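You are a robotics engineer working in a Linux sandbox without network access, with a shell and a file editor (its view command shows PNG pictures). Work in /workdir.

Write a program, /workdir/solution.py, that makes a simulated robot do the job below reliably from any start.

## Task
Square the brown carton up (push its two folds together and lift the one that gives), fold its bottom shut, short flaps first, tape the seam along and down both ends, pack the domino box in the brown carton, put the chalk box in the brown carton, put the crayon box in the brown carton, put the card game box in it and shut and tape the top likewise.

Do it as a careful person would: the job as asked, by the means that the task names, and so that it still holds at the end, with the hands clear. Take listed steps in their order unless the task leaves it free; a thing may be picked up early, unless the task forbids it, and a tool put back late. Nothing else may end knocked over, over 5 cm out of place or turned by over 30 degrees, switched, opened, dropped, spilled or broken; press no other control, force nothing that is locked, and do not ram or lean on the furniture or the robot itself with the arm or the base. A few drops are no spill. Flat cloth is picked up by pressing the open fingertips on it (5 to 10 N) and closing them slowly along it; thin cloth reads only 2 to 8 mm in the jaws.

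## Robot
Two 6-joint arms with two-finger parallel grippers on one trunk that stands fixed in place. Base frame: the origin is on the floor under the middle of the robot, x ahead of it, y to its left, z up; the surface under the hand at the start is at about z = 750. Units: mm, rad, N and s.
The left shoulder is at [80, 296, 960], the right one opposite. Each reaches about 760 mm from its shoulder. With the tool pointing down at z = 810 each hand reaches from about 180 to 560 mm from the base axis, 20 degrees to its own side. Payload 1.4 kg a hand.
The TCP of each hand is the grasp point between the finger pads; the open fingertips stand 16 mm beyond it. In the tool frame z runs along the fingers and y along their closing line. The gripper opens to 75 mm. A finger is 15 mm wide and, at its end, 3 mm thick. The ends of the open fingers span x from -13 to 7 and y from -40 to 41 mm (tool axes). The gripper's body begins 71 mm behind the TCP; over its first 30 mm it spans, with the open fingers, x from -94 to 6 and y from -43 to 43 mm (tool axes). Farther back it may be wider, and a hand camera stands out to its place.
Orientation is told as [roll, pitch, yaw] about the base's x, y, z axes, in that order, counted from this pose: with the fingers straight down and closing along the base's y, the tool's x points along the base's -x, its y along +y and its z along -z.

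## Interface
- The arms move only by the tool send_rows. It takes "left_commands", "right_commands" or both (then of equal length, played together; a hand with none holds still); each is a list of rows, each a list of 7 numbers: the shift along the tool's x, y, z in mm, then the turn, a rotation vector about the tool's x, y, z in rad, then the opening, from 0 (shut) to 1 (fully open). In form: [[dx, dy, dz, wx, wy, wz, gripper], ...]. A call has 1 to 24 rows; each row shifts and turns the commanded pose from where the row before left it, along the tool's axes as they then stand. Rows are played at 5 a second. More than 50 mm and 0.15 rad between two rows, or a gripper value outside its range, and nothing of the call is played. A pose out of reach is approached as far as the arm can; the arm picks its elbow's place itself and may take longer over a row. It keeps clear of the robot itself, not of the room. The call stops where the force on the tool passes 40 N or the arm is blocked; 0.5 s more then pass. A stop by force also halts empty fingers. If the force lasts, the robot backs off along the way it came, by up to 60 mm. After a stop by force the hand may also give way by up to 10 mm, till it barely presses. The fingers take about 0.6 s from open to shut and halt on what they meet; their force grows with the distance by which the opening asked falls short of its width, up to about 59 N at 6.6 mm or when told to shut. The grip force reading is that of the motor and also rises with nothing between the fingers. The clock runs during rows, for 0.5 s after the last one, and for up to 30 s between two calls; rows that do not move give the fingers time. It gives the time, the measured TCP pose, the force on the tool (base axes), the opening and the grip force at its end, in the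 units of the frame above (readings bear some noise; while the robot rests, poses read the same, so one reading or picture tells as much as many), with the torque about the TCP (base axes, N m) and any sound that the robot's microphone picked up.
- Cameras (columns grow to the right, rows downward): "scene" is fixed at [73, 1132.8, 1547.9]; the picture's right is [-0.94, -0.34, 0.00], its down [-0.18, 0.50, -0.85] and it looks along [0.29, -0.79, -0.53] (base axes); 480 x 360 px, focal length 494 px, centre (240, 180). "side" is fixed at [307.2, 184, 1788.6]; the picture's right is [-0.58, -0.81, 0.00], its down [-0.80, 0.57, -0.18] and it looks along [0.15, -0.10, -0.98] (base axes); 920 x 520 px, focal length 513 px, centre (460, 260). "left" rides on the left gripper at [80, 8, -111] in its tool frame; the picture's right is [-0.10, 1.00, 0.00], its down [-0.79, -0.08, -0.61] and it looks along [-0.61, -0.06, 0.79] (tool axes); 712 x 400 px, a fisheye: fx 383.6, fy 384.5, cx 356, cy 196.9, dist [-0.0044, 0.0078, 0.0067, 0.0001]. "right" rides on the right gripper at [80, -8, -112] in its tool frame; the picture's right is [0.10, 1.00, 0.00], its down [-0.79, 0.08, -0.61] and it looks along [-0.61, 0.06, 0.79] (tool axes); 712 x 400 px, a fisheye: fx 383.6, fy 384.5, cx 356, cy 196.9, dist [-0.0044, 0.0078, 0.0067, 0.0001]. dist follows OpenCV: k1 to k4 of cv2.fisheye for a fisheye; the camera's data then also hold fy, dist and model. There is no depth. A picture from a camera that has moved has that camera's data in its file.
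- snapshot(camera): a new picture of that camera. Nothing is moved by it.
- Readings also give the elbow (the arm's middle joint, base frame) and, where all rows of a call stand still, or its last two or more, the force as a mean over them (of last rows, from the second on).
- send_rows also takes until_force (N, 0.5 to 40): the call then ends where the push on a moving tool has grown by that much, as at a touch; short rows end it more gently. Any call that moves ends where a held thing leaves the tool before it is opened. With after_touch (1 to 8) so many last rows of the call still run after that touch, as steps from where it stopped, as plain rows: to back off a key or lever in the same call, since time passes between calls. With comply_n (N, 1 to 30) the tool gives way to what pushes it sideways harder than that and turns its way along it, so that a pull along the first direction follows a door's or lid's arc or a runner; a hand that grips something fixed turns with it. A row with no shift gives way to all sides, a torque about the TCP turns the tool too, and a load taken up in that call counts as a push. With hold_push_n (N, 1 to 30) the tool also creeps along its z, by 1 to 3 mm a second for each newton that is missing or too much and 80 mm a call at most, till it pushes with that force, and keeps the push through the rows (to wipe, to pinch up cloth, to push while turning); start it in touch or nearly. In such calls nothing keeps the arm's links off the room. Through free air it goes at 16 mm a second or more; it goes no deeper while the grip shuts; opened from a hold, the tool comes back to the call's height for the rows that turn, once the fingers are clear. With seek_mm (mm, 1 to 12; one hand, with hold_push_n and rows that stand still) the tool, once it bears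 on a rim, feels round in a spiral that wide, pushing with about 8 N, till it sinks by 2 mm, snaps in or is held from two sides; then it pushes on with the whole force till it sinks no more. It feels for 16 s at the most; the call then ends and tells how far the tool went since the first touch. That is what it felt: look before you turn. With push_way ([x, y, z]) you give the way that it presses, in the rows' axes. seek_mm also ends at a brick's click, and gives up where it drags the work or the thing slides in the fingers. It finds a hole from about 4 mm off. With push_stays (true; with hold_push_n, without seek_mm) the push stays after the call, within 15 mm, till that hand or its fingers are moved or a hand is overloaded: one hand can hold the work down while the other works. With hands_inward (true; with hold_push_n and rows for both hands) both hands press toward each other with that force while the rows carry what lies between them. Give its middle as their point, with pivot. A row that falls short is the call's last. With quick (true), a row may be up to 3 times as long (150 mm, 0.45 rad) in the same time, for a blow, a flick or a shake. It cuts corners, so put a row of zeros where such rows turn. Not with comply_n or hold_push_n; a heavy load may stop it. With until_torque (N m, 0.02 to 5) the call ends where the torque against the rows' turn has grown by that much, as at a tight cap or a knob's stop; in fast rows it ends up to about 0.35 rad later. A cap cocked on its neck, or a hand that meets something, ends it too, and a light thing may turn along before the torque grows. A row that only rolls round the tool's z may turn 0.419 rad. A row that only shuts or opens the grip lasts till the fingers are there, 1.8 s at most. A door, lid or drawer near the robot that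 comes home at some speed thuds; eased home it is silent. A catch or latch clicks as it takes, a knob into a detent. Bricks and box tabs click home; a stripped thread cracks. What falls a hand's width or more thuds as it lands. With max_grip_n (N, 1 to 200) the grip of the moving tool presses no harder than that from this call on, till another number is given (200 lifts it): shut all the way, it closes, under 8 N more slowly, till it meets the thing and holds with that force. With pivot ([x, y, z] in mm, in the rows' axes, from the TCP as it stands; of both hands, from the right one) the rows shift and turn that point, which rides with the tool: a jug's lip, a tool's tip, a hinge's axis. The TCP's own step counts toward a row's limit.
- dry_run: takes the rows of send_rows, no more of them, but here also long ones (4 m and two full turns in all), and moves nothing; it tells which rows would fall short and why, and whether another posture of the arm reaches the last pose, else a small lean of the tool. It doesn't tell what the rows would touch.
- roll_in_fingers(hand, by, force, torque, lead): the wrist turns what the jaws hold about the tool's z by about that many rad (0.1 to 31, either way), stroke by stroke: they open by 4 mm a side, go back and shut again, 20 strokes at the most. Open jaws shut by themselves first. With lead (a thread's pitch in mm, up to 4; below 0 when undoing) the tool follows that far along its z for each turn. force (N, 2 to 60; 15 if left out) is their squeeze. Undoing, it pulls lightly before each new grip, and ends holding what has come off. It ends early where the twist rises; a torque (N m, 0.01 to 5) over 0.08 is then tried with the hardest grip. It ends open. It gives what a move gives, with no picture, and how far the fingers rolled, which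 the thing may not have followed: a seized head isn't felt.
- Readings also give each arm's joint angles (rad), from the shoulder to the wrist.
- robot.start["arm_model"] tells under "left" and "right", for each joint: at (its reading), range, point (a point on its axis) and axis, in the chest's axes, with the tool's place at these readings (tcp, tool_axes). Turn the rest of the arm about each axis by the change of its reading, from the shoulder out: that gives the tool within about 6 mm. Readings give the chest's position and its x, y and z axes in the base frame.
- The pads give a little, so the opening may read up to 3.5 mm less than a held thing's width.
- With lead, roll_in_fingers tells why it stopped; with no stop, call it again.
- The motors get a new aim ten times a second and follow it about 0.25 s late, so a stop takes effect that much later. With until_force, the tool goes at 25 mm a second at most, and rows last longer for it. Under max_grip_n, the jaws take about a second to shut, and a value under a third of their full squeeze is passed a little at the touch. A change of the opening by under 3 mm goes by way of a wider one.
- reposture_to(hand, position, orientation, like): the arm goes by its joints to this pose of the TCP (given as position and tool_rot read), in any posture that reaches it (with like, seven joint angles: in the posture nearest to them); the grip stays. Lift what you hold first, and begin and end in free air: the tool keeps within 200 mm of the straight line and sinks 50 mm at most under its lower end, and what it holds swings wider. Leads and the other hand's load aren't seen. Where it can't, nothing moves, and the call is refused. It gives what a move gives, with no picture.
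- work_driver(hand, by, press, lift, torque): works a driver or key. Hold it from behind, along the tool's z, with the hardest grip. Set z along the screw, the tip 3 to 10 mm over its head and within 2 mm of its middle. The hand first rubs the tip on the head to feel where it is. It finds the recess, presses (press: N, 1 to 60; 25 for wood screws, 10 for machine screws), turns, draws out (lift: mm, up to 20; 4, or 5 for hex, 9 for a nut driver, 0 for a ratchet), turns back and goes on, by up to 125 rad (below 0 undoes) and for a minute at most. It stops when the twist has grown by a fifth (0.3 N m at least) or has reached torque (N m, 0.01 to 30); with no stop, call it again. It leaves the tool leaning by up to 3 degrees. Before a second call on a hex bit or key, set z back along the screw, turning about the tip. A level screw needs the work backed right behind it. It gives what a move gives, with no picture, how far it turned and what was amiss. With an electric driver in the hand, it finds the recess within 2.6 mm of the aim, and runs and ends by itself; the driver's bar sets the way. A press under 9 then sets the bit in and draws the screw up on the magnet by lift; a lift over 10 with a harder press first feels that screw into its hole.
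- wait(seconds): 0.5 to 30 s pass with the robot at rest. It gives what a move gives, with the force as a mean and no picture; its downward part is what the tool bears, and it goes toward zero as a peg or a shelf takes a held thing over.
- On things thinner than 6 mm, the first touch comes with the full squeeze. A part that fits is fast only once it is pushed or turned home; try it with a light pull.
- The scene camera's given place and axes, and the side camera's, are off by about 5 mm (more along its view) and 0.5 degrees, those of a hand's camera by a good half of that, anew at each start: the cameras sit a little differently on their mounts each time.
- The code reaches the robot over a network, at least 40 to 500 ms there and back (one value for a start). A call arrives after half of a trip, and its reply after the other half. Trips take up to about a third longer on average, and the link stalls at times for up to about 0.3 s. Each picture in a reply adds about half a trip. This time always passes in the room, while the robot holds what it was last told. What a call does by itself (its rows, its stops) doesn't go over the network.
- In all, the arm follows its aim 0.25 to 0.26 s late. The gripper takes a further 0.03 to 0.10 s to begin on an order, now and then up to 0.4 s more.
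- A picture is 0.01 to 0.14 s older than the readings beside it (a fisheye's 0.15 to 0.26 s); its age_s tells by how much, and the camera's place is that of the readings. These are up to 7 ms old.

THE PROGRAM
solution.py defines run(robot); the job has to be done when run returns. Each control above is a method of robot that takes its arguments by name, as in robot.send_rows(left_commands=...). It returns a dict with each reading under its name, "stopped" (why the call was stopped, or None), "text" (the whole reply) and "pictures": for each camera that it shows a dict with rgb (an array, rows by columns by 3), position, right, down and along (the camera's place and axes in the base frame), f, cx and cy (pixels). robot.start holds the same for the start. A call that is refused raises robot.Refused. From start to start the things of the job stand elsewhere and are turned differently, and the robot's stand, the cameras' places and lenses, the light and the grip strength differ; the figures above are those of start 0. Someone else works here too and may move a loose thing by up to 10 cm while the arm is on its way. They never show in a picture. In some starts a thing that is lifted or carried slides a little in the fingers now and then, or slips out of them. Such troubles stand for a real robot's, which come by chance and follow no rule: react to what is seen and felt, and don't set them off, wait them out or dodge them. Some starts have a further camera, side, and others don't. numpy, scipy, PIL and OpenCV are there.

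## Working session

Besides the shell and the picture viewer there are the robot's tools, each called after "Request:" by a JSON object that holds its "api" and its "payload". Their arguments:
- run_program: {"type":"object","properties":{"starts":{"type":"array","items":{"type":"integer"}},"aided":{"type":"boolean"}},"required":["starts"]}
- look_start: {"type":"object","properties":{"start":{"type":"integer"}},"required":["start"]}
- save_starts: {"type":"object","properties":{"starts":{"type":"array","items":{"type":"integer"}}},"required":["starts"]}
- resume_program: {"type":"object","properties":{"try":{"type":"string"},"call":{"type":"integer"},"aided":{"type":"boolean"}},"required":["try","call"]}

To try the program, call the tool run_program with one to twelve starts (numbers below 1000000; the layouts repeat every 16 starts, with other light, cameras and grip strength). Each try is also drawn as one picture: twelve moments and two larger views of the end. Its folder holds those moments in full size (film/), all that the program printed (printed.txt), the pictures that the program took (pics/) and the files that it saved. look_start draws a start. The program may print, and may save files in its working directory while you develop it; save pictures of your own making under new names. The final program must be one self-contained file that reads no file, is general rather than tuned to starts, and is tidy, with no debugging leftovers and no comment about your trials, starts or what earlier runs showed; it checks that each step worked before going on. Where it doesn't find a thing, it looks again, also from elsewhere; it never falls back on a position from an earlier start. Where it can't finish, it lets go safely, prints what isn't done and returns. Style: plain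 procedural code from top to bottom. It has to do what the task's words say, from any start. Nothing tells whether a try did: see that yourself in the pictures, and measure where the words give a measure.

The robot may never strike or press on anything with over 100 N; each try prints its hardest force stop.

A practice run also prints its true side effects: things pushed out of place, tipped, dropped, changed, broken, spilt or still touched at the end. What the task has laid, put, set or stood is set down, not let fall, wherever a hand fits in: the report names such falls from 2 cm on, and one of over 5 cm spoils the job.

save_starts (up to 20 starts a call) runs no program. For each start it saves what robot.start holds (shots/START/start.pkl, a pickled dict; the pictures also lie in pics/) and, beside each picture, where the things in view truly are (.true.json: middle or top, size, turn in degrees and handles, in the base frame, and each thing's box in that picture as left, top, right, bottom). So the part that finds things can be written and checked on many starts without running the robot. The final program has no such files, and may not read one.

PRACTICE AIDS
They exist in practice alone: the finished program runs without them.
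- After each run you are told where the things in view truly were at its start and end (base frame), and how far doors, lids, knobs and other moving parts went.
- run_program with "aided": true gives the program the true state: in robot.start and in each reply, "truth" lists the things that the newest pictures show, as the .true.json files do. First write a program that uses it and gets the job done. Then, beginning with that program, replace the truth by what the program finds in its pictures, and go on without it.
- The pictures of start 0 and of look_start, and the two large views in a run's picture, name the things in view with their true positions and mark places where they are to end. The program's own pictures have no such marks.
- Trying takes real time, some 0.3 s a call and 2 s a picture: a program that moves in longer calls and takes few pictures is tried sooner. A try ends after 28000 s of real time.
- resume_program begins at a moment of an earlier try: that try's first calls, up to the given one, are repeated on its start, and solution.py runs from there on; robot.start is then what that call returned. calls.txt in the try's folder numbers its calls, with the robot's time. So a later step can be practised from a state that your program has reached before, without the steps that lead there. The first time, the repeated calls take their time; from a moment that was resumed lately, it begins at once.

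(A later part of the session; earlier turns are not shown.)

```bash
    def hook(angle, force=ZERO, up=0., back=0.):
        lead = hinge + turn @ corner_offset(angle) + UP * (7 + up) + across * (36 - back)
        return within_reach('right', fingertip(lead - tool[:, 1] * 21.5, tool, 40 / 75, turn @ force), -tool[:, 1])

    move(right=[hook(sprung, up=40, back=15)])
    move(step=12, rest=1, right=[hook(sprung, up=3, back=15), hook(sprung, up=3)])
    move(step=12, rest=1, left=[at_left_fold(turn, fold + UP * 3, vec(0, -3, -2))],
         right=[hook((sprung + 80) / 2, vec(0, 2, 0), 2), hook(80, vec(0, 3, -1)), hook(95, vec(0, 3, -6))])
    move(step=20, rest=1, left=[at_left_fold(turn, fold + across * 90 + UP * 75)], right=[hook(95, vec(0, 2, -6))])
    move(step=12, rest=1, right=[hook(angle, vec(0, 1.5, -6)) for angle in (100, 112, 124, 135)])
    dwell(CREASE_TIME)
    move(step=12, rest=1, right=[hook(angle, -UP * push) for angle, push in ((120, 5), (112, 4), (95, 3))]
         + [hook(85, up=8, back=12), hook(75, up=30, back=25)])
    move(right=[hover('right', arms['aim']['right'], 50)])
    world['tube'] = world['tube'][0], world['tube'][1], 85.
    withdraw(*HANDS)


def square_up():
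    open_tube()
    set_creases()
    see_tube(85.)


# ---------------------------------------------------------------- turning the carton over

def clamp_aim(hand, centre, turn, half, phase, force=0., out=0.):
    """A hand on its side of the carton: with a phase, on two fingers that turn with it, else on one point."""
    outward = turn[:, 1] * SIDE[hand]
    point = centre + outward * (half + out)
    if phase is None:
        tool = leaning(heading(-92 * SIDE[hand]), 60) @ about_z(-60 * SIDE[hand])
        return fingertip(point, tool, 0., -outward * force)
    forward = turn @ about_y(phase)[:, 0]
    tool = axes(forward * sin(radians(37)) - outward * cos(radians(37)), forward + outward)
    return fingertip(point, tool, 70 / 75, -outward * force, -4.)


def tip_over(centre, yaw, goal, goal_yaw, corners, phases, hold):
    """Clamp the carton across its axis y, lift it, turn it a quarter about that axis and set it down."""
    half = corners[:, 1].max()

    def clamps(middle, turn, force=0., out=0.):
        return {hand: clamp_aim(hand, middle + turn @ hold, turn, half, phases[hand], force, out) for hand in HANDS}

    def carry(stations, **pace):
        move(**{hand: [station[hand] for station in stations] for hand in HANDS}, **pace)

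    def raised(station, height):
        return {hand: hover(hand, aim, height) for hand, aim in station.items()}

    turn = about_z(yaw)
    swing(**raised(clamps(centre, turn, out=60), max(60, 1000 - centre[2])))
    carry([raised(clamps(centre, turn, out=45), 50), clamps(centre, turn, out=22)])
    carry([clamps(centre, turn, 1.), clamps(centre, turn, CLAMP_FORCE)], step=6, rest=1)
    stations = []
    for share in np.linspace(0, 1, 11):
        turn = about_z(yaw + (goal_yaw - yaw) * share ** 2) @ about_y(90 * share)
        middle = flat(centre + (goal - centre) * share) + UP * (BOARD_TOP + 35 - (corners @ turn[2]).min())
        stations.append(clamps(middle, turn, CLAMP_FORCE))
    carry(stations, step=22, rest=1)
    middle = middle - UP * 37
    carry([clamps(middle, turn, CLAMP_FORCE), clamps(middle, turn, 1.)], step=6, rest=1)
    carry([clamps(middle, turn, out=35)], step=12)
    carry([raised(clamps(middle, turn, out=55), 50), raised(clamps(middle, turn, out=60), max(60, 1000 - middle[2]))], step=40)
    withdraw(*HANDS)


def block(low, high):
    return np.array([(x, y, z) for x in (low[0], high[0]) for y in (low[1], high[1]) for z in (low[2], high[2])], float)


def stand_bottom_up():
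    centre, yaw, angle = world['tube']
    middle = flat(centre) + UP * (BOARD_TOP + 2) + about_z(yaw) @ corner_offset(angle) / 2
    tip_over(middle, yaw, world['spot'], WORK_HEADING - 90, block((-121, -103, -72), (121, 103, 72)),
             {'left': 60, 'right': None}, ZERO)
    world['carton'] = world['spot'], WORK_HEADING
    see_carton(BOTTOM_UP_Z, 0, 0)


def turn_upright():
    centre, way = world['carton']
    phases = {'left': None, 'right': 45}
    tip_over(flat(centre) + UP * BOTTOM_UP_Z, way - 90, world['spot'], WORK_HEADING - 90,
             block((-103, -73, -121), (103, 73, 53)), phases, vec(0, 0, -10))
    world['carton'] = world['spot'], WORK_HEADING
    see_carton_on_end()
    centre, way = world['carton']
    tip_over(flat(centre) + UP * (BOARD_TOP + 103.4), way - 90, world['spot'], WORK_HEADING - 90,
             block((-121, -73, -103), (53, 73, 103)), phases, vec(-15, 0, 0))
    world['carton'] = world['spot'], WORK_HEADING
    see_carton(UPRIGHT_Z, 0, 0)


# ---------------------------------------------------------------- flaps

def carton_axes(level):
    """The middle of the upper rim, the way along the seam toward the near end, and the way across it."""
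    centre, way = world['carton']
    return flat(centre) + UP * (level + HEIGHT / 2), heading(way), heading(way - 90)


def on_flap(hinge, inward, angle, tool, force=0., off=0., edge=None):
    """Shut fingers on the outside of a flap that is folded in by an angle."""
    c, s = cos(radians(angle)), sin(radians(angle))
    normal = UP * s - inward * c
    edge = np.interp(angle, [30, 80], [-10, 4]) if edge is None else edge
    return fingertip(hinge + (UP * c + inward * s) * 55 + normal * (2 + off), tool, 0., -normal * force, edge)


def fold_short_flaps(level):
    """Fold both in against each other, then press each well past level so that it stays down."""
    rim, along, _ = carton_axes(level)
    near_hinge, far_hinge = rim + along * LENGTH / 2, rim - along * LENGTH / 2

    def near(angle, force=0., off=0.):
        return on_flap(near_hinge, -along, angle, leaning(-along, np.interp(angle, [0, 45, 90, 140], [55, 45, 33, 28])), force, off)

    def far(angle, force=0., off=0.):
        return within_reach('right', on_flap(far_hinge, along, angle, leaning(unit(flat(far_hinge - ARM_BASE['right'])), 25),
                                             force, off + 2, -3.))

    def far_deep(angle, force=0., off=0.):
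        return within_reach('left', on_flap(far_hinge, along, angle, leaning(-along, 28), force, off, 4.))

    swing(left=hover('left', near(0, off=35), 45), right=hover('right', far(0, off=35), 70))
    move(step=25, left=[near(0, off=25)], right=[far(0, off=25)])
    for angle, force in ((3, 2), (25, 5), (50, 5.5), (80, 5)):
        move(step=10, rest=1, left=[near(angle, force)], right=[far(angle, force)])
    move(step=15, left=[near(80, 4), near(90, 4)], right=[far(55, off=3), hover('right', far(55, off=3), 65)])
    withdraw('right')
    for press in (near, far_deep):
        if press is far_deep:
            move(left=[shifted(near(90), UP * 75), far_deep(50, off=35)])
            move(step=12, left=[far_deep(55), far_deep(75, 3), far_deep(90, 4)])
        move(step=12, rest=1, left=[press(angle, 5) for angle in (105, 122, 138)])
        dwell(CREASE_TIME)
        move(step=15, left=[press(115, 2), press(90, off=5)])
    move(step=40, left=[hover('left', far_deep(90), 100)])
    withdraw('left')


def fold_long_flaps(level):
    """Fold both shut and hold them a while; they spring back about halfway."""
    rim, _, across = carton_axes(level)
    pointing = {'left': heading(265), 'right': across}

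    def press(angle, force=0., off=0.):
        lean = np.interp(angle, [0, 90], [54, 50])
        return {hand: on_flap(rim + UP * 3.5 + across * SIDE[hand] * WIDTH / 2, -across * SIDE[hand], angle,
                              leaning(pointing[hand], lean), force, off) for hand in HANDS}

    def both(stations, **pace):
        move(**{hand: [station[hand] for station in stations] for hand in HANDS}, **pace)

    swing(**{hand: hover(hand, aim, 50) for hand, aim in press(0, off=50).items()})
    both([press(0, off=30)])
    for angle, force in ((5, 2), (20, 6), (35, 8), (50, 9), (65, 10), (80, 10), (92, 11)):
        both([press(angle, force)], step=10, rest=1)
    dwell(CREASE_TIME)
    both([press(70, 2), press(50, off=5), press(35, off=25)], step=15)
    withdraw(*HANDS)


def fold_flaps(level):
    fold_short_flaps(level)
    see_carton(level, 90, 0)
    fold_long_flaps(level)
    see_carton(level, 90, 53)


# ---------------------------------------------------------------- tape gun

def gun_grip(second):
    """The hand's place in the gun's axes: camera toward the handle's end, or, for taping, toward the roller."""
    if second:
        return GUN_HANDLE, axes(vec(sin(radians(15)), 0, -cos(radians(15))), vec(1, 0, 0))
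    return GUN_HANDLE, axes(-UP, vec(-1, 0, 0))


def gun_aim(roller, gun, second=True, opening=0., force=ZERO):
    place, tool = gun_grip(second)
    return roller + gun @ place, gun @ tool, opening, force


def lying_gun_aim(hub, yaw, second, opening=0.):
    return gun_aim(flat(hub) + UP * GUN_LYING_Z - about_z(yaw) @ GUN_HUB, about_z(yaw), second, opening)


def roller_position():
    position, tool = pose('right')
    place, grip = gun_grip(True)
    return position - tool @ grip.T @ place


def holds_gun():
    return 15 < jaw_width('right') < 30


def bear_gun(second):
    place, tool = gun_grip(second)
    arms['load']['right'] = 3.7, tool.T @ (vec(-115, 55, 0) - place), tool.T @ -place


def grip_gun(second):
    """Look at the lying gun from above, grip its handle and lift it a little."""
    for _ in range(4):
        expected = world['gun'][0]
        approach('right', lying_gun_aim(*world['gun'], False, 1.), 120)
        if not see_gun():
            lift_away('right')
            find_gun()
        elif np.linalg.norm(world['gun'][0] - expected) < 30:
            aim = lying_gun_aim(*world['gun'], second, 0.75)
            if margin('right', aim) < 0:
                return False
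            swing(right=backed(aim, 90))
            move(right=[backed(aim, 45)])
            move(step=15, rest=2, right=[shifted(aim, flat(settle('right', backed(aim, 45))) - UP * 2)])
            set_jaws('right', 0., 200)
            if holds_gun():
                bear_gun(second)
                move(step=15, rest=1, right=[shifted(lying_gun_aim(*world['gun'], second), UP * 45)])
                return True
            set_jaws('right', 0.75)
            move(right=[backed(aim, 90)])
    raise Trouble('the tape gun could not be gripped')


def lay_gun(hub, yaw, second):
    aim = lying_gun_aim(hub, yaw, second)
    move(step=20, turn=0.1, right=[shifted(aim, UP * 45)])
    move(step=8, rest=1, right=[shifted(aim, flat(settle('right', shifted(aim, UP * 45))))])
    arms['load']['right'] = None
    set_jaws('right', 0.)
    set_jaws('right', 0.75)
    move(right=[backed(arms['aim']['right'], 100)])
    world['gun'] = hub, yaw


def regrip_place():
    """A free place near the gun where it lies so turned that the hand can take it either way round."""
    hub, yaw = world['gun']
    taken = box_areas() + work_areas()
    choices = []
    for shift in outline(ZERO, 0, (200, 100), 20.):
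        for turned in range(int(yaw), int(yaw) + 100, 5):
            if on_board((hub + shift)[None]) > 42 and min(
                    margin('right', lying_gun_aim(hub + shift, turned, second)) for second in (False, True)) > 0.2:
                points = np.vstack([outline(*area, 25.) for area in gun_areas(hub + shift, turned)])
                room = min(gap(points, area) for area in taken)
                choices.append((np.linalg.norm(shift) / 10 + (turned - yaw) / 3 - 2 * min(room, 25), tuple(hub + shift), turned))
    _, place, turned = min(choices)
    return vec(*place), turned


def take_gun():
    for _ in range(3):
        if margin('right', lying_gun_aim(*world['gun'], True)) > 0.05 and grip_gun(True):
            move(step=25, right=[shifted(arms['aim']['right'], UP * 90)])
            return
        grip_gun(False)
        lay_gun(*regrip_place(), False)
    raise Trouble('the tape gun could not be taken for taping')


def swing_gun(goal, lowest):
    """Carry the gun to an aim by the joints, with its roller no lower than a height."""
    place, grip = gun_grip(True)
    way = joint_way('right', arms['aim']['right'], goal, 24)
    rollers = [aim[0] - aim[1] @ grip.T @ place for aim in way]
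    move(step=45, rest=1, right=[shifted(aim, UP * max(0., lowest - roller[2])) for aim, roller in zip(way, rollers)])


def put_gun_down():
    swing_gun(shifted(lying_gun_aim(*world['gun'], True), UP * 135), GUN_LYING_Z + 110)
    lay_gun(*world['gun'], True)
    lift_away('right')
    withdraw('right')


def put_gun_back():
    grip_gun(False)
    lay_gun(*world['gun home'], False)
    lift_away('right')
    withdraw('right')


# ---------------------------------------------------------------- taping

def seam_aim(level, spot, height, pitch, push=0., press=0., offset=ZERO):
    """The roller at a spot along the seam and a height over it, pushing along the seam and pressing down."""
    rim, along, _ = carton_axes(level)
    c, s = cos(radians(pitch)), sin(radians(pitch))
    nose, back = -along * c - UP * s, UP * c - along * s
    return gun_aim(rim + along * spot + UP * (5.3 + height) + offset, np.column_stack([nose, back, np.cross(nose, back)]),
                   force=along * push - UP * press)


def astride_seam(level, up=0., force=ZERO):
    rim, along, _ = carton_axes(level)
    return fingertip(rim + along * 70 + UP * (5.2 + up), leaning(-along, 55), 0.9, force, 7.)


def beside_seam(level, up=0., force=ZERO):
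    rim, along, across = carton_axes(level)
    return fingertip(rim + across * 52 + UP * (5.2 + up), leaning(about_z(-45) @ -along, 48), 0., force, 7.)


def run_tape(level):
    """Roll one strip up the far end, along the seam and down the near end, and cut it."""
    ready = seam_aim(level, -150, 75, 80)
    move(rest=1, right=[ready])
    error = see_roller(level)
    rim, along, across = carton_axes(level)
    lane = [-across * (error @ across) - UP * error[2]]
    offset = [lane[0]]

    def roll(stations, hold, step):
        move(step=step, rest=1, right=[seam_aim(level, *station, offset=offset[0]) for station in stations], left=[hold])
        drift = (roller_position() - rim - lane[0]) @ across
        offset[0] = lane[0] + across * np.clip((offset[0] - lane[0]) @ across - 0.7 * drift, -15, 15)

    swing(left=astride_seam(level, 75))
    move(step=10, rest=1, left=[astride_seam(level, 30), astride_seam(level, 0, -UP * 18)])
    firm, against = astride_seam(level, 0, -UP * 18), astride_seam(level, 0, -UP * 18 - along * 4)
    roll([(-145, -52, 80)], firm, 25)
    roll([(-122, -52, 80)], firm, 10)
    roll([(-116, -52, 80, 6)], against, 8)
    roll([(-116, -25, 80, 6, -1)], against, 6)
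    roll([(-116, 0, 80, 6, -1)], against, 6)
    roll([(-118, 4, 80, 1), (-120, 42, 78)], firm, 8)
    roll([(-86, 42, 76)], firm, 8)
    roll([(-86, 18, 76)], firm, 6)
    roll([(-86, 12.5, 76, 0, 7)], firm, 6)
    roll([(-55, 12.5, 72, 1, 7)], firm, 6)
    move(step=15, left=[astride_seam(level, 30)])
    move(step=15, rest=1, left=[beside_seam(level, 30), beside_seam(level, 0, -UP * 15)])
    firm, against = beside_seam(level, 0, -UP * 15), beside_seam(level, 0, -UP * 20 + along * 4)
    for spot, pitch in ((-30, 66), (-5, 60), (20, 55), (45, 50), (70, 45), (95, 40)):
        roll([(spot, 12.5, pitch, 1, 7)], firm, 8)
    roll([(98, 18, 40), (132, 24, 38), (132, -8, 38)], firm, 8)
    roll([(116, -8, 38, -7)], against, 6)
    roll([(116, -30, 38, -7, 1)], against, 6)
    roll([(116, -52, 38, -7, 1)], against, 6)
    roll([(116, -52, 52, -3)], against, 6)
    roll([(145, -50, 50)], firm, 10)
    roll([(140, 60, 45)], firm, 20)
    move(left=[beside_seam(level, 20), backed(beside_seam(level, 20), 90)])
    move(right=[seam_aim(level, 0, 75, 60), ready])
    withdraw('left')


def tape_seam(level):
    take_gun()
    swing_gun(seam_aim(level, -190, 75, 80), GUN_LYING_Z + 110)
    run_tape(level)
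    see_carton(level, 90, 90)
    move(right=[seam_aim(level, -190, 75, 80)])
    put_gun_down()


# ---------------------------------------------------------------- packing

def slot_aims(name, hand, slot, floor, pitch):
    """The way of a held box from above the open carton down to its slot."""
    rim, along, _ = carton_axes(UPRIGHT_Z)
    length, _, height = BOXES[name]
    best = None
    for way in (world['carton'][1] + 90, world['carton'][1] - 90):
        def at(spot, z):
            tilt = 8 * spot / 60 * (heading(way - 90) @ along)
            return within_reach(hand, (flat(rim) + along * spot + heading(way) * 39 + UP * z, box_tool(way, 0, tilt), 0., ZERO))
        low = BOARD_TOP + 7 + floor + height - 2 + (length - 18) * sin(radians(max(0., pitch))) / 2
        aims = [at(slot / 4, z) for z in (1000, 940, 880)] + [at(slot / 2, 850), at(slot, max(low + 8, 828)), at(slot, low - 3)]
        score = min(margin(hand, aim) for aim in aims) + aims[-1][1][:, 2] @ -UP
        if best is None or score > best[0]:
            best = score, aims
    return best[1]


def pack_box(name, slot, floor):
    hand, (_, pitch, _) = pick_box(name, BOXES[name][0] / 2 - 18)
    aims = slot_aims(name, hand, slot, floor, pitch)
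    lift_away(hand)
    swing(**{hand: aims[0]})
    offset = flat(settle(hand, aims[0]))
    move(step=20, **{hand: [shifted(aim, offset) for aim in aims[1:3]]})
    offset = flat(settle(hand, aims[2]))
    move(step=10, rest=1, **{hand: [shifted(aim, offset) for aim in aims[3:]]})
    set_jaws(hand, (BOXES[name][1] + 9) / 75)
    opening = arms['aim'][hand][2]
    move(step=20, **{hand: [(*shifted(aim, offset)[:2], opening, ZERO) for aim in
                            [shifted(aims[-1], UP * 25)] + aims[3::-1]]})
    del world['boxes'][name]
    withdraw(hand)
    see_carton(UPRIGHT_Z, 0, 0)


def pack():
    for name, slot, floor in (('domino box', 60, 0), ('chalk box', -60, 0), ('crayon box', 0, 0), ('card game box', 0, 28)):
        pack_box(name, slot, floor)


# ---------------------------------------------------------------- the job

def prepare():
    survey()
    board, yaw = world['board']
    world['spot'] = vec(max(378., board[0] - 95), np.clip(board[1] + 20, -20, 45), 0)
    world['gun home'] = world['gun']
    centre, yaw, _ = world['tube']
    clear_areas(work_areas() + fold_areas(), [(centre - about_z(yaw)[:, 1] * 70, yaw, (241, 340))])


def begin(robot):
    arms.update(robot=robot, reply=robot.start, heard='', sent={}, aim={}, load={hand: None for hand in HANDS})
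    for hand in HANDS:
        accept_pose(hand, min(1., jaw_width(hand) / 75))
    world.update(boxes={}, carton=None)


STEPS = [prepare, square_up, stand_bottom_up, lambda: fold_flaps(BOTTOM_UP_Z), lambda: tape_seam(BOTTOM_UP_Z), turn_upright,
         pack, lambda: fold_flaps(UPRIGHT_Z), lambda: tape_seam(UPRIGHT_Z), put_gun_back]
E
python3 - <<'E'
s=open('a_motion.py').read()
s=s.replace("WORK_HEADING = 140.\n","WORK_HEADING = 140.\nCREASE_TIME = 8.\nCLAMP_FORCE = 6.\nBOX_GRIP = 30.\n")
open('a_motion.py','w').write(s)
E
cat > /workdir/dev/aid.py <<'E'
"""dev wrapper: builds the job from src/, adds logging, checkpoints and (optionally) truth in place of vision"""
import sys,pickle,os,types,time,copy
sys.path.insert(0,'/workdir/dev')
import numpy as np, lib, steps
from kin import *
np.set_printoptions(precision=1,suppress=True,linewidth=200)
def build(vision):
    J=types.ModuleType('job')
    for f in ['a_motion']+(['b_vision'] if vision else [])+['c_steps']:
        exec(compile(open(f'/workdir/src/{f}.py').read(),f+'.py','exec'),J.__dict__)
    return J
class Spy:
    def __init__(s,r,n=0): s.r=r; s.start=r.start; s.n=n; s.last=r.start; s.log=[]; s.truth={}; s.pics=[]; s.note(r.start)
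    def note(s,r):
        if 'left_position' in r: s.last=r
        for t in r.get('truth') or []: s.truth[t['name']]=t
        s.cur={t['name']:t for t in r.get('truth') or []} or getattr(s,'cur',{})
    def T(s): return s.cur
    def __getattr__(s,k):
        def f(**kw):
            r=getattr(s.r,k)(**kw); s.n+=1; s.note(r)
            if hasattr(s,'hook'): s.hook(k,kw,r)
            return r
        return f
def fmt(v): return ' '.join(f'{x:.0f}' for x in v)
def state(spy):
    T=spy.T(); o=steps.cpose(spy) if T else None; g=lambda n:(f"{T['brown carton '+n]['now']:.0f}" if 'brown carton '+n in T else '?')
    if o is None: return ''
    return f"C {fmt(o[0])} top {o[1][0,0]:.2f} {o[1][1,0]:.2f} {o[1][2,0]:.2f} az {degrees(atan2(o[1][1,1],o[1][0,1]))%180:.0f} th {o[2]:.0f} b "+' '.join(g(k+' bottom flap') for k in('left','right','front','back'))+' t '+' '.join(g(k+' top flap') for k in('left','right','front','back'))
def truth_layer(J,spy,fake):
    W=J.world
    def snap(tag,hands=J.HANDS,fixed=()):
        if fake: return
        P={}
        for c in list(hands)+list(fixed): P[c]=spy.snapshot(camera=c)['pictures'][c]
        spy.pics.append(dict(tag=tag,n=spy.n,pics=P,truth=copy.deepcopy(spy.T()),alltruth=copy.deepcopy(spy.truth),world=copy.deepcopy(W),reply={k:v for k,v in spy.last.items() if k not in('pictures','truth')}))
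    def gun():
        g=spy.truth['red tape gun']; W['gun']=J.flat(np.array(g['centre'])+Rz(radians(g['yaw']))@V(31,7.5,0)),g['yaw']
    def box(n): t=spy.truth[n]; W['boxes'][n]=J.flat(t['centre']),t['yaw']
    def survey():
        J.swing(**{h:(*J.arm_chain(h,V(-J.SIDE[h]*0.3,0,1.6,1.45,0,0))[:2],1.,J.ZERO) for h in J.HANDS}); snap('survey',fixed=('scene','side'))
        import lay; k=int(os.environ.get('LAY') or os.getcwd().split('start')[-1])%16; W['board']=V(*lay.BOARD[k],0),0.
        for n,t in {**lay.truth(k+16),**lay.truth(k)}.items(): spy.truth.setdefault(n,t)
        spy.truth.setdefault('red tape gun',{'centre':[lay.BOARD[k][0]+9,lay.BOARD[k][1]-360,788],'yaw':0})
        for n in J.BOXES: box(n)
        gun(); t=spy.truth['brown carton inside']; y=t['yaw']+90; W['tube']=J.flat(np.array(t['top'])+Rz(radians(y))@V(45,0,0)),y,0.
    def see_tube(a):
        snap(f'tube {a}')
        if fake: return True
        c,R,th=steps.cpose(spy); W['tube']=J.flat(c-R@V(0,-70*cos(radians(th)),70*sin(radians(th)))),degrees(atan2(R[1,1],R[0,1]))-90,th; return True
    def carton(tag):
        snap(tag,fixed=('scene',))
        if fake: return True
        c,R,th=steps.cpose(spy); a=degrees(atan2(R[1,1],R[0,1]))%180 if abs(R[2,1])<.7 else degrees(atan2(R[1,0],R[0,0]))%180
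        W['carton']=J.flat(c),a; return True
    def see_box(n,h):
        snap('box '+n,(h,))
        if not fake: box(n)
        return True
    def see_gun():
        snap('gun',('right',))
        if not fake: gun()
        return True
    def see_roller(level):
        snap(f'roller {level}',('left',),('scene',))
        if fake: return J.ZERO
        p,R=J.pose('right'); err=lib.true_gun(spy.truth['red tape gun'],R@J.gun_grip(True)[1].T)[0]-J.roller_position(); print('roller error',err); return err
    J.__dict__.update(survey=survey,see_tube=see_tube,see_carton=lambda l,s,g:carton(f'carton {l} {s} {g}'),see_carton_on_end=lambda:carton('end'),
        see_box=see_box,find_box=lambda n:None if fake else box(n),see_gun=see_gun,find_gun=gun,see_roller=see_roller)
def make(vision=False,frm=None,steps_=None,patch=None):
    """frm=(run,step): go on from that run's checkpoint"""
    def run(robot):
        fake=hasattr(robot,'fake'); J=build(vision); spy=Spy(robot); J.begin(spy); first=0; marks={}
        if not vision: truth_layer(J,spy,fake)
        if frm:
            marks=pickle.load(open(f'/workdir/runs/{frm[0]}/marks.pkl','rb')); m=marks[frm[1]]; first=frm[1]; marks={k:v for k,v in marks.items() if k<first}
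            J.world.update(m['world']); J.arms.update(m['arms']); spy.n=m['n']; spy.truth={**m['truth'],**spy.truth}
        if patch: patch(J,spy)
        out=open('trace.txt','w')
        def hook(k,kw,r):
            if fake: return robot.check(J,k,kw)
            if k=='snapshot': return
            f=sys._getframe(2); names=[]
            while f and f.f_code.co_filename in('a_motion.py','b_vision.py','c_steps.py'):
                if f.f_code.co_filename!='a_motion.py': names.append(f'{f.f_code.co_name}:{f.f_lineno}')
                f=f.f_back
            hs=[h for h in J.HANDS if h+'_commands' in kw]; J.arms['reply']=r
            s=f"{spy.n} t{r['clock']:.0f} {'<'.join(names[:2])} "+' '.join(f"{h[0]}[{fmt(J.pose(h)[0]-J.arms['aim'][h][0])} w{J.jaw_width(h):.0f}]" for h in hs)+' | '+state(spy)
            g=spy.T().get('red tape gun')
            if g and J.arms['load']['right'] and J.world['carton'] and any(n.startswith('run_tape') for n in names):
                o=steps.cpose(spy); e=J.heading(J.world['carton'][1]); A=np.array([e,np.cross(e,lib.UP),lib.UP])
                if o: s+=' roller '+fmt(A@(lib.true_gun(g,J.pose('right')[1]@J.gun_grip(True)[1].T)[0]-o[0]-lib.UP*52.3))
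            for n in J.BOXES:
                if n in spy.T() and any(x.startswith(('pack_box','pick_box','drag','move_box')) for x in names):
                    t=spy.T()[n]
                    if np.abs(np.array(t['centre'])-seen.get(n,0)).max()>1.5: s+=f" {n[:4]} {fmt(t['centre'])} y{t['yaw']:.0f} t{t.get('tilt',0):.0f}"
                    seen[n]=np.array(t['centre'])
            s+=' '+' '.join(l[:150] for l in r['text'].split('\n') if l.startswith(('heard','stopped')) or 'reach' in l)
            print(s,file=out,flush=True)
        seen={}; spy.hook=hook
        try:
            for i in range(first,(steps_ or len(J.STEPS))+1):
                marks[i]=dict(n=spy.n,world=copy.deepcopy(J.world),arms={k:copy.deepcopy(v) for k,v in J.arms.items() if k not in('robot','reply')},truth=copy.deepcopy(spy.truth),reply={k:v for k,v in spy.last.items() if k!='pictures'})
                pickle.dump(marks,open('marks.pkl','wb')); print('step',i,'call',spy.n,'t',spy.last['clock'],'' if fake else state(spy),flush=True)
                if i<(steps_ or len(J.STEPS)): J.STEPS[i]()
        finally:
            pickle.dump(spy.pics,open('looks.pkl','wb'))
    return run
E
cat > /workdir/dev/fake2.py <<'E'
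"""ideal robot with a coarse collision check: fake2.py START... | RUN STEP"""
import sys,pickle,runpy,os,traceback
sys.path.insert(0,'/workdir/dev')
from fake import *
import hand as Hd
class Fake2(Fake):
    fake=True
    def __init__(s,*a): super().__init__(*a); s.w={h:75. for h in BASE}; s.told=set(); s.rows=[]; s.calls=0
    def rep(s):
        r=super().rep(); r.pop('truth',None)
        for h in BASE: r[h+'_gripper_width']=s.w[h]
        return r
    def wait(s,seconds): s.t+=seconds; return s.rep()
    def send_rows(s,left_commands=None,right_commands=None,**k):
        s.rows=[]; C={'left':left_commands,'right':right_commands}; s.calls+=1
        names=[];f=sys._getframe(1); loc={}
        while f:
            if f.f_code.co_filename in('c_steps.py','a_motion.py'): names.append(f'{f.f_code.co_name}:{f.f_lineno}'); loc={**f.f_locals,**loc}
            f=f.f_back
        s.names=names
        for i in range(len(left_commands or right_commands)):
            for h in BASE:
                if C[h]:
                    w=C[h][i]; p,R=s.P[h]; s.P[h]=(p+R@w[:3],R@Rot.from_rotvec(w[3:6]).as_matrix()); assert np.linalg.norm(w[:3])<=50 and np.linalg.norm(w[3:6])<=0.15 and 0<=w[6]<=1,w
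                    m=ik(h,*s.P[h])[1]
                    if m<0: s.tell(f'reach {h}',round(m,2))
                    held=22 if any(n.startswith('grip_gun') for n in names) else {'d':46,'ch':45,'cr':50,'ca':54}[loc['name'][:1 if loc['name'][0]=='d' else 2]] if any(n.startswith('pick_box') for n in names) else 0
                    if w[6]>0: s.w[h]=w[6]*75
                    elif held or s.w[h] not in(22,46,45,50,54): s.w[h]=held
            s.rows.append(dict(s.P))
        s.t+=0.8+0.2*len(s.rows); return s.rep()
    def tell(s,what,val):
        key=(what,[n for n in s.names if not n.startswith(('move:','swing:','carry','both','roll:'))][:2]); k=str(key)
        if k not in s.told: s.told.add(k); print('   FAKE',*key,val)
    def check(s,J,k,kw):
        if k!='send_rows': return
        free=any(n.startswith(('swing','lift_away','approach')) for n in s.names); worst={}
        soft=any(J.arms['aim'][h][3].any() for h in BASE)
        for P in s.rows if not soft else [{h:J.arms['aim'][h][:2] for h in BASE}]:
            d={'hand-hand':Hd.hh(P['left'],P['right'])-15}
            for h in BASE:
                Q=P[h][0]+np.vstack([Hd.HP,[(0,38,16),(0,-38,16)]])@P[h][1].T
                d['beam '+h]=Hd.dbox(Q,(-80,-420,820),(160,420,885))-15; d['table '+h]=Q[:-2,2].min()-785
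                if J.world['carton'] and free and h+'_commands' in kw:
                    c,a=J.world['carton']; top=1001 if len(J.world['boxes'])==4 and not any(n.startswith(('pack','turn_up','tape_seam')) for n in s.names) else 965 if any(n.startswith(('tape_seam','turn_up')) for n in s.names) and len(J.world['boxes'])==4 else 932
                    d['carton '+h]=Hd.dbox((Q-c)@Rz(radians(a)),(-103,-73,700),(103,73,top))-12
                    if h=='right' and J.arms['load'][h]:
                        pl,g=J.gun_grip(True); G=P[h][1]@g.T; Q=P[h][0]+(np.array([(0,0,0),(12,0,25),(12,0,-25),(-12,35,0),(-110,112,0),(-60,80,0),(-290,32,0)])-pl)@G.T
                        d['gun-carton']=Hd.dbox((Q-c)@Rz(radians(a)),(-103,-73,700),(103,73,top))-20
            for n,v in d.items(): worst[n]=min(v,worst.get(n,0))
        for n,v in worst.items():
            if v<0: s.tell(n,round(v))
if __name__=='__main__':
    os.makedirs('/tmp/fk',exist_ok=True); os.chdir('/tmp/fk'); import aid
    if '_start' in sys.argv[1]:
        m=pickle.load(open(f'/workdir/runs/{sys.argv[1]}/marks.pkl','rb'))[int(sys.argv[2])]; r=Fake2(m['reply'],m['arms']['sent'])
        aid.make(False,(sys.argv[1],int(sys.argv[2])))(r); print('call',m['n'],'time',r.t)
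    else:
      for a in sys.argv[1:]:
        os.environ['LAY']=a; r=Fake2(pickle.load(open(f'/workdir/shots/{a}/start.pkl','rb')))
        try: aid.make()(r)
        except Exception: print(''.join(traceback.format_exc().splitlines(True)[-9:]))
        print('== start',a,'time',round(r.t),'calls',r.calls)
E
cd /workdir/dev; time python3 fake2.py 14
```

```text
step 0 call 0 t 0.0 
step 1 call 1 t 1.8 
   FAKE table left ['open_tube:228', 'square_up:281'] -3
step 2 call 21 t 55.2 
   FAKE beam left ['tip_over:324', 'stand_bottom_up:337'] -8
   FAKE beam left ['tip_over:325', 'stand_bottom_up:337'] -27
   FAKE beam left ['tip_over:326', 'stand_bottom_up:337'] -11
step 3 call 29 t 80.4 
   FAKE hand-hand ['fold_short_flaps:391', 'fold_flaps:428'] -11
   FAKE hand-hand ['fold_long_flaps:421', 'fold_flaps:430'] -5
   FAKE carton left ['withdraw:311', 'fold_long_flaps:424'] -17
   FAKE carton right ['withdraw:311', 'fold_long_flaps:424'] -16
step 4 call 59 t 160.8 
   FAKE gun-carton ['swing_gun:534', 'tape_seam:618'] -10
   FAKE gun-carton ['swing_gun:534', 'put_gun_down:538'] -10
step 5 call 128 t 330.2 
    try: aid.make()(r)
         ~~~~~~~~~~^^^
  File "/workdir/dev/aid.py", line 105, in run
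    if i<(steps_ or len(J.STEPS)): J.STEPS[i]()
                                   ~~~~~~~~~~^^
  File "c_steps.py", line 346, in turn_upright
  File "c_steps.py", line 314, in tip_over
  File "a_motion.py", line 276, in swing
job.Trouble: the right hand cannot reach

== start 14 time 330 calls 124
real	0m1.436s
user	0m1.482s
sys	0m0.047s
```

```bash
cd /workdir; ls; ls src dev; wc -l src/* dev/*.py; cat src/a_motion.py
```

```text
dev
pics
runs
shots
solution.py
src
start0
v
dev:
__pycache__
aid.py
cam.py
crop.py
fake.py
fake2.py
fk.sh
hand.py
kin.py
last.sh
lay.py
lib.py
mont.py
p.sh
s1.py
s10.py
s11.py
s12.py
s13.py
s2.py
s3.py
s4.py
s5.py
s6.py
s7.py
s8.py
s9.py
steps.py

src:
a_motion.py
c_steps.py
  311 src/a_motion.py
  686 src/c_steps.py
  108 dev/aid.py
   42 dev/cam.py
    8 dev/crop.py
   32 dev/fake.py
   63 dev/fake2.py
   15 dev/hand.py
   52 dev/kin.py
   29 dev/lay.py
  176 dev/lib.py
   13 dev/mont.py
   24 dev/s1.py
   26 dev/s10.py
    8 dev/s11.py
    8 dev/s12.py
   23 dev/s13.py
   12 dev/s2.py
   12 dev/s3.py
   15 dev/s4.py
   12 dev/s5.py
   26 dev/s6.py
   19 dev/s7.py
   15 dev/s8.py
   29 dev/s9.py
  177 dev/steps.py
 1941 total
"""Squares up a flat carton, tapes its bottom, packs four boxes in it and tapes its top.

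Lengths are in mm, forces in N and angles in degrees, apart from joint angles (rad).
An aim is (position, axes, opening, force): a pose of a hand and the force it is to exert there.
"""
from math import acos, asin, atan2, cos, degrees, hypot, pi, radians, sin

import cv2
import numpy as np
from scipy.spatial.transform import Rotation

ZERO = np.zeros(3)
UP = np.array([0., 0., 1.])
HANDS = ('left', 'right')
SIDE = {'left': 1, 'right': -1}

ARM_BASE = {'left': np.array([60., 300., 960.]), 'right': np.array([60., -300., 960.])}
JOINT_LOW = np.array([-2.58, -1.536, 0.035, -1.536, -1.536, -2.059])
JOINT_HIGH = np.array([2.58, 2.059, 3.054, 1.536, 1.536, 2.059])
JOINT_STIFFNESS = np.array([80., 80., 80., 10., 10., 10.])
WRIST_TO_TCP = np.array([44., 0., 166.3])
HAND_OUTLINE = np.array([(x, y, z) for x in (-94, -44, 6) for y in (-43, 43) for z in (-71, -101)]
                        + [(40, 0, -117), (98, 0, -122), (82, 0, -103), (-80, 0, -170), (-10, 0, -170)], float)

BOARD_TOP = 759.
BOARD_SIZE = (400., 880.)
LENGTH, WIDTH, HEIGHT, FLAP = 203.4, 143.4, 94., 70.
BOTTOM_UP_Z, UPRIGHT_Z = BOARD_TOP + 121, BOARD_TOP + 52.3
WORK_HEADING = 140.
CREASE_TIME = 8.
CLAMP_FORCE = 6.
BOX_GRIP = 30.
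BOXES = {'domino box': (115., 46., 36.), 'chalk box': (85., 45., 30.),
         'crayon box': (95., 50., 28.), 'card game box': (82., 54., 24.)}

GUN_HUB = np.array([-110., 57.5, 0.])
GUN_HANDLE = np.array([-195., 32., -3.])
GUN_LYING_Z = BOARD_TOP + 27

arms = {}
world = {}


class Trouble(Exception):
    """A step could not be carried through."""


# ---------------------------------------------------------------- geometry

def vec(*parts):
    return np.array(parts, float)


def unit(v):
    return v / np.linalg.norm(v)


def flat(v):
    return vec(v[0], v[1], 0)


def bearing(v):
    return degrees(atan2(v[1], v[0]))


def heading(angle):
    return vec(cos(radians(angle)), sin(radians(angle)), 0)


def wrapped(angle, period=360.):
    return (angle + period / 2) % period - period / 2


def about_x(angle):
    c, s = cos(radians(angle)), sin(radians(angle))
    return np.array([[1, 0, 0], [0, c, -s], [0, s, c]])


def about_y(angle):
    c, s = cos(radians(angle)), sin(radians(angle))
    return np.array([[c, 0, s], [0, 1, 0], [-s, 0, c]])


def about_z(angle):
    c, s = cos(radians(angle)), sin(radians(angle))
    return np.array([[c, -s, 0], [s, c, 0], [0, 0, 1]])


def about(axis, angle):
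    return Rotation.from_rotvec(axis * radians(angle)).as_matrix()


def turn_between(a, b):
    return Rotation.from_matrix(a.T @ b).as_rotvec()


def blend(a, b, share):
    return a @ Rotation.from_rotvec(turn_between(a, b) * share).as_matrix()


def axes(z, x):
    z = unit(z)
    x = unit(x - z * (x @ z))
    return np.column_stack([x, np.cross(z, x), z])


def leaning(way, lean):
    """Tool axes that point down and by lean toward way, with the camera on the low side."""
    return axes(way * sin(radians(lean)) - UP * cos(radians(lean)), -way - UP * 0.5)


def fingertip(point, tool, opening=0., force=ZERO, edge=-3.):
    """The aim that puts the fingers' ends, at x = edge, on a point."""
    return point - tool @ vec(edge, 0, 16), tool, opening, force


def shifted(aim, shift):
    return aim[0] + shift, aim[1], aim[2], ZERO


def backed(aim, distance):
    return shifted(aim, -aim[1][:, 2] * distance)


# ---------------------------------------------------------------- arm model

def arm_chain(hand, joints):
    """Pose of the tool, and each joint's axis and a point on it."""
    j = np.degrees(joints)
    turret = about_z(j[0])
    shoulder = ARM_BASE[hand] + turret[:, 0] * 20
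    elbow = shoulder + (turret @ about_y(j[1]))[:, 2] * 264
    fore = elbow + turret @ about_y(j[1] + j[2]) @ vec(-60, 0, 245)
    pitched = turret @ about_y(j[1] + j[2] + j[3])
    wrist = fore + pitched[:, 2] * 74
    tool = pitched @ about_x(j[4]) @ about_z(j[5])
    hinges = [(UP, ARM_BASE[hand]), (turret[:, 1], shoulder), (turret[:, 1], elbow), (turret[:, 1], fore),
              (pitched[:, 0], wrist), (tool[:, 2], wrist)]
    return wrist + tool @ WRIST_TO_TCP, tool, hinges


def arm_joints(hand, position, tool):
    """Joint angles for a pose and their margin to the limits; below 0 it is out of reach."""
    wrist = position - tool @ WRIST_TO_TCP - ARM_BASE[hand]
    local = about_z(-bearing(wrist)) @ tool
    sway = -asin(min(1., max(-1., local[1, 2])))
    pitch = atan2(local[0, 2], local[2, 2])
    rest = (about_y(degrees(pitch)) @ about_x(degrees(sway))).T @ local
    out, high = hypot(wrist[0], wrist[1]) - 20 - 74 * sin(pitch), wrist[2] - 74 * cos(pitch)
    upper, fore = 264., hypot(245, 60)
    stretch = (out ** 2 + high ** 2 - upper ** 2 - fore ** 2) / (2 * upper * fore)
    bend = acos(min(1., max(-1., stretch)))
    shoulder = atan2(out, high) - atan2(fore * sin(bend), upper + fore * cos(bend))
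    elbow = bend + atan2(60, 245)
    joints = vec(radians(bearing(wrist)), shoulder, elbow, wrapped(pitch - shoulder - elbow, 2 * pi), sway,
                 atan2(rest[1, 0], rest[0, 0]))
    return joints, min((joints - JOINT_LOW).min(), (JOINT_HIGH - joints).min(), bend - 0.15 - max(0., stretch - 1))


def margin(hand, aim):
    return arm_joints(hand, aim[0], aim[1])[1]


def within_reach(hand, aim, axis=None):
    """The aim, tilted outward about the fingers' ends by as little as the arm needs."""
    tip = aim[0] + aim[1][:, 2] * 16
    if axis is None:
        axis = np.cross(unit(flat(tip - ARM_BASE[hand])), UP)
    for tilt in range(0, 60, 3):
        tool = about(axis, tilt) @ aim[1]
        tilted = (tip - tool[:, 2] * 16, tool, aim[2], aim[3])
        if margin(hand, tilted) > 0.2:
            return tilted
    return aim


def sprung_pose(hand, aim):
    """The pose to command so that the soft joints give the aim's force and carry the hand's load."""
    position, tool, _, force = aim
    load = arms['load'][hand]
    if load is None and not force.any():
        return position, tool
    torque = ZERO
    if load is not None:
        weight, centre, contact = load
        torque = np.cross(tool @ centre, UP * weight) + np.cross(tool @ contact, force)
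        force = force + UP * weight
    joints = arm_joints(hand, position, tool)[0]
    efforts = [axis @ (np.cross(position - point, force) + torque) / 1000 for axis, point in arm_chain(hand, joints)[2]]
    return arm_chain(hand, joints + np.array(efforts) / JOINT_STIFFNESS)[:2]


# ---------------------------------------------------------------- moving

def pose(hand):
    reply = arms['reply']
    tool = Rotation.from_euler('xyz', reply[hand + '_tool_rot']).as_matrix() @ np.diag([-1., 1., -1.])
    return np.array(reply[hand + '_position'], float), tool


def tip_position(hand):
    position, tool = pose(hand)
    return position + tool @ vec(-3, 0, 16)


def jaw_width(hand):
    return arms['reply'][hand + '_gripper_width']


def take_reply(reply):
    arms['reply'] = reply
    arms['heard'] += ' '.join(line for line in reply['text'].split('\n') if line.startswith('heard'))


def accept_pose(hand, opening):
    arms['sent'][hand] = pose(hand)
    arms['aim'][hand] = (*pose(hand), opening, ZERO)


def move(step=30., rest=0, turn=0.12, grip_force=None, **ways):
    """Lead the named hands together through their lists of aims, in rows of at most step mm."""
    rows = {hand: [arms['aim'][hand]] for hand in ways}
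    for leg in range(max(len(way) for way in ways.values())):
        spans = {hand: (rows[hand][-1], way[min(leg, len(way) - 1)]) for hand, way in ways.items()}
        count = 1
        for hand, (a, b) in spans.items():
            start, end = sprung_pose(hand, a), sprung_pose(hand, b)
            count = max(count, int(np.linalg.norm(end[0] - start[0]) / step + 0.999),
                        int(np.linalg.norm(turn_between(start[1], end[1])) / turn + 0.999))
        for hand, (a, b) in spans.items():
            opening = a[2] if b[2] is None else b[2]
            rows[hand] += [(a[0] + (b[0] - a[0]) * k, blend(a[1], b[1], k), opening, a[3] + (b[3] - a[3]) * k)
                           for k in np.arange(1, count + 1) / count]
    for hand in ways:
        rows[hand] = rows[hand][1:] + [rows[hand][-1]] * rest
        if min(margin(hand, aim) for aim in rows[hand]) < -0.12:
            raise Trouble(f'the {hand} hand cannot reach')
    commands = {hand: rows_to_commands(hand, rows[hand]) for hand in ways}
    for first in range(0, len(next(iter(rows.values()))), 24):
        call = {hand + '_commands': [command for command, _ in commands[hand][first:first + 24]] for hand in ways}
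        if grip_force:
            call['max_grip_n'] = grip_force
        for hand in ways:
            arms['aim'][hand] = rows[hand][first:first + 24][-1]
            arms['sent'][hand] = commands[hand][first:first + 24][-1][1]
        take_reply(arms['robot'].send_rows(**call))
        if arms['reply']['stopped']:
            for hand in ways:
                accept_pose(hand, arms['aim'][hand][2])
            raise Trouble(arms['reply']['stopped'])


def rows_to_commands(hand, rows):
    commands = []
    position, tool = arms['sent'][hand]
    for aim in rows:
        target = sprung_pose(hand, aim)
        shift, turn = tool.T @ (target[0] - position), turn_between(tool, target[1])
        shift *= min(1., 49.5 / (np.linalg.norm(shift) + 1e-9))
        turn *= min(1., 0.149 / (np.linalg.norm(turn) + 1e-9))
        position, tool = position + tool @ shift, tool @ Rotation.from_rotvec(turn).as_matrix()
        commands.append(([*map(float, shift), *map(float, turn), float(aim[2])], (position, tool)))
    return commands


def joint_way(hand, start, end, count):
    a, b = arm_joints(hand, *start[:2])[0], arm_joints(hand, *end[:2])[0]
    return [(*arm_chain(hand, a + (b - a) * k)[:2], end[2], ZERO) for k in np.arange(1, count + 1) / count]


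def swing(**goals):
    """Take the named hands to their aims by the joints, through free air."""
    count = 1
    for hand, goal in goals.items():
        if margin(hand, goal) < 0:
            raise Trouble(f'the {hand} hand cannot reach')
        start = arms['aim'][hand]
        spread = np.abs(arm_joints(hand, *goal[:2])[0] - arm_joints(hand, *start[:2])[0])
        count = max(count, int(max(np.linalg.norm(spread[1:]) / 0.135, spread[0] / 0.085)) + 1)
    move(step=48, turn=0.147, **{hand: joint_way(hand, arms['aim'][hand], goal, count) for hand, goal in goals.items()})


def settle(hand, aim, slack=2.):
    """Work off the joints' friction until the hand stands at the aim; gives the offset that it took."""
    offset = arms['aim'][hand][0] - aim[0]
    for _ in range(3):
        error = aim[0] - pose(hand)[0]
        if np.linalg.norm(error) < slack or np.linalg.norm(offset + error) > 20:
            break
        offset = offset + error
        move(**{hand: [shifted(aim, offset)]})
    return offset


def set_jaws(hand, opening, force=None):
    position, tool, _, push = arms['aim'][hand]
    move(rest=1, grip_force=force, **{hand: [(position, tool, opening, push)]})


def dwell(seconds):
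    take_reply(arms['robot'].wait(seconds=seconds))


def watch_aim(hand, spot):
    """A raised pose, clear of the work, from which the hand's camera overlooks a spot."""
    joints = vec(radians(bearing(spot - ARM_BASE[hand])), -0.15, 1.4, 1.45, 0, 0)
    return (*arm_chain(hand, joints)[:2], 1., ZERO)


def withdraw(*hands):
    swing(**{hand: watch_aim(hand, world['spot']) for hand in hands})
```

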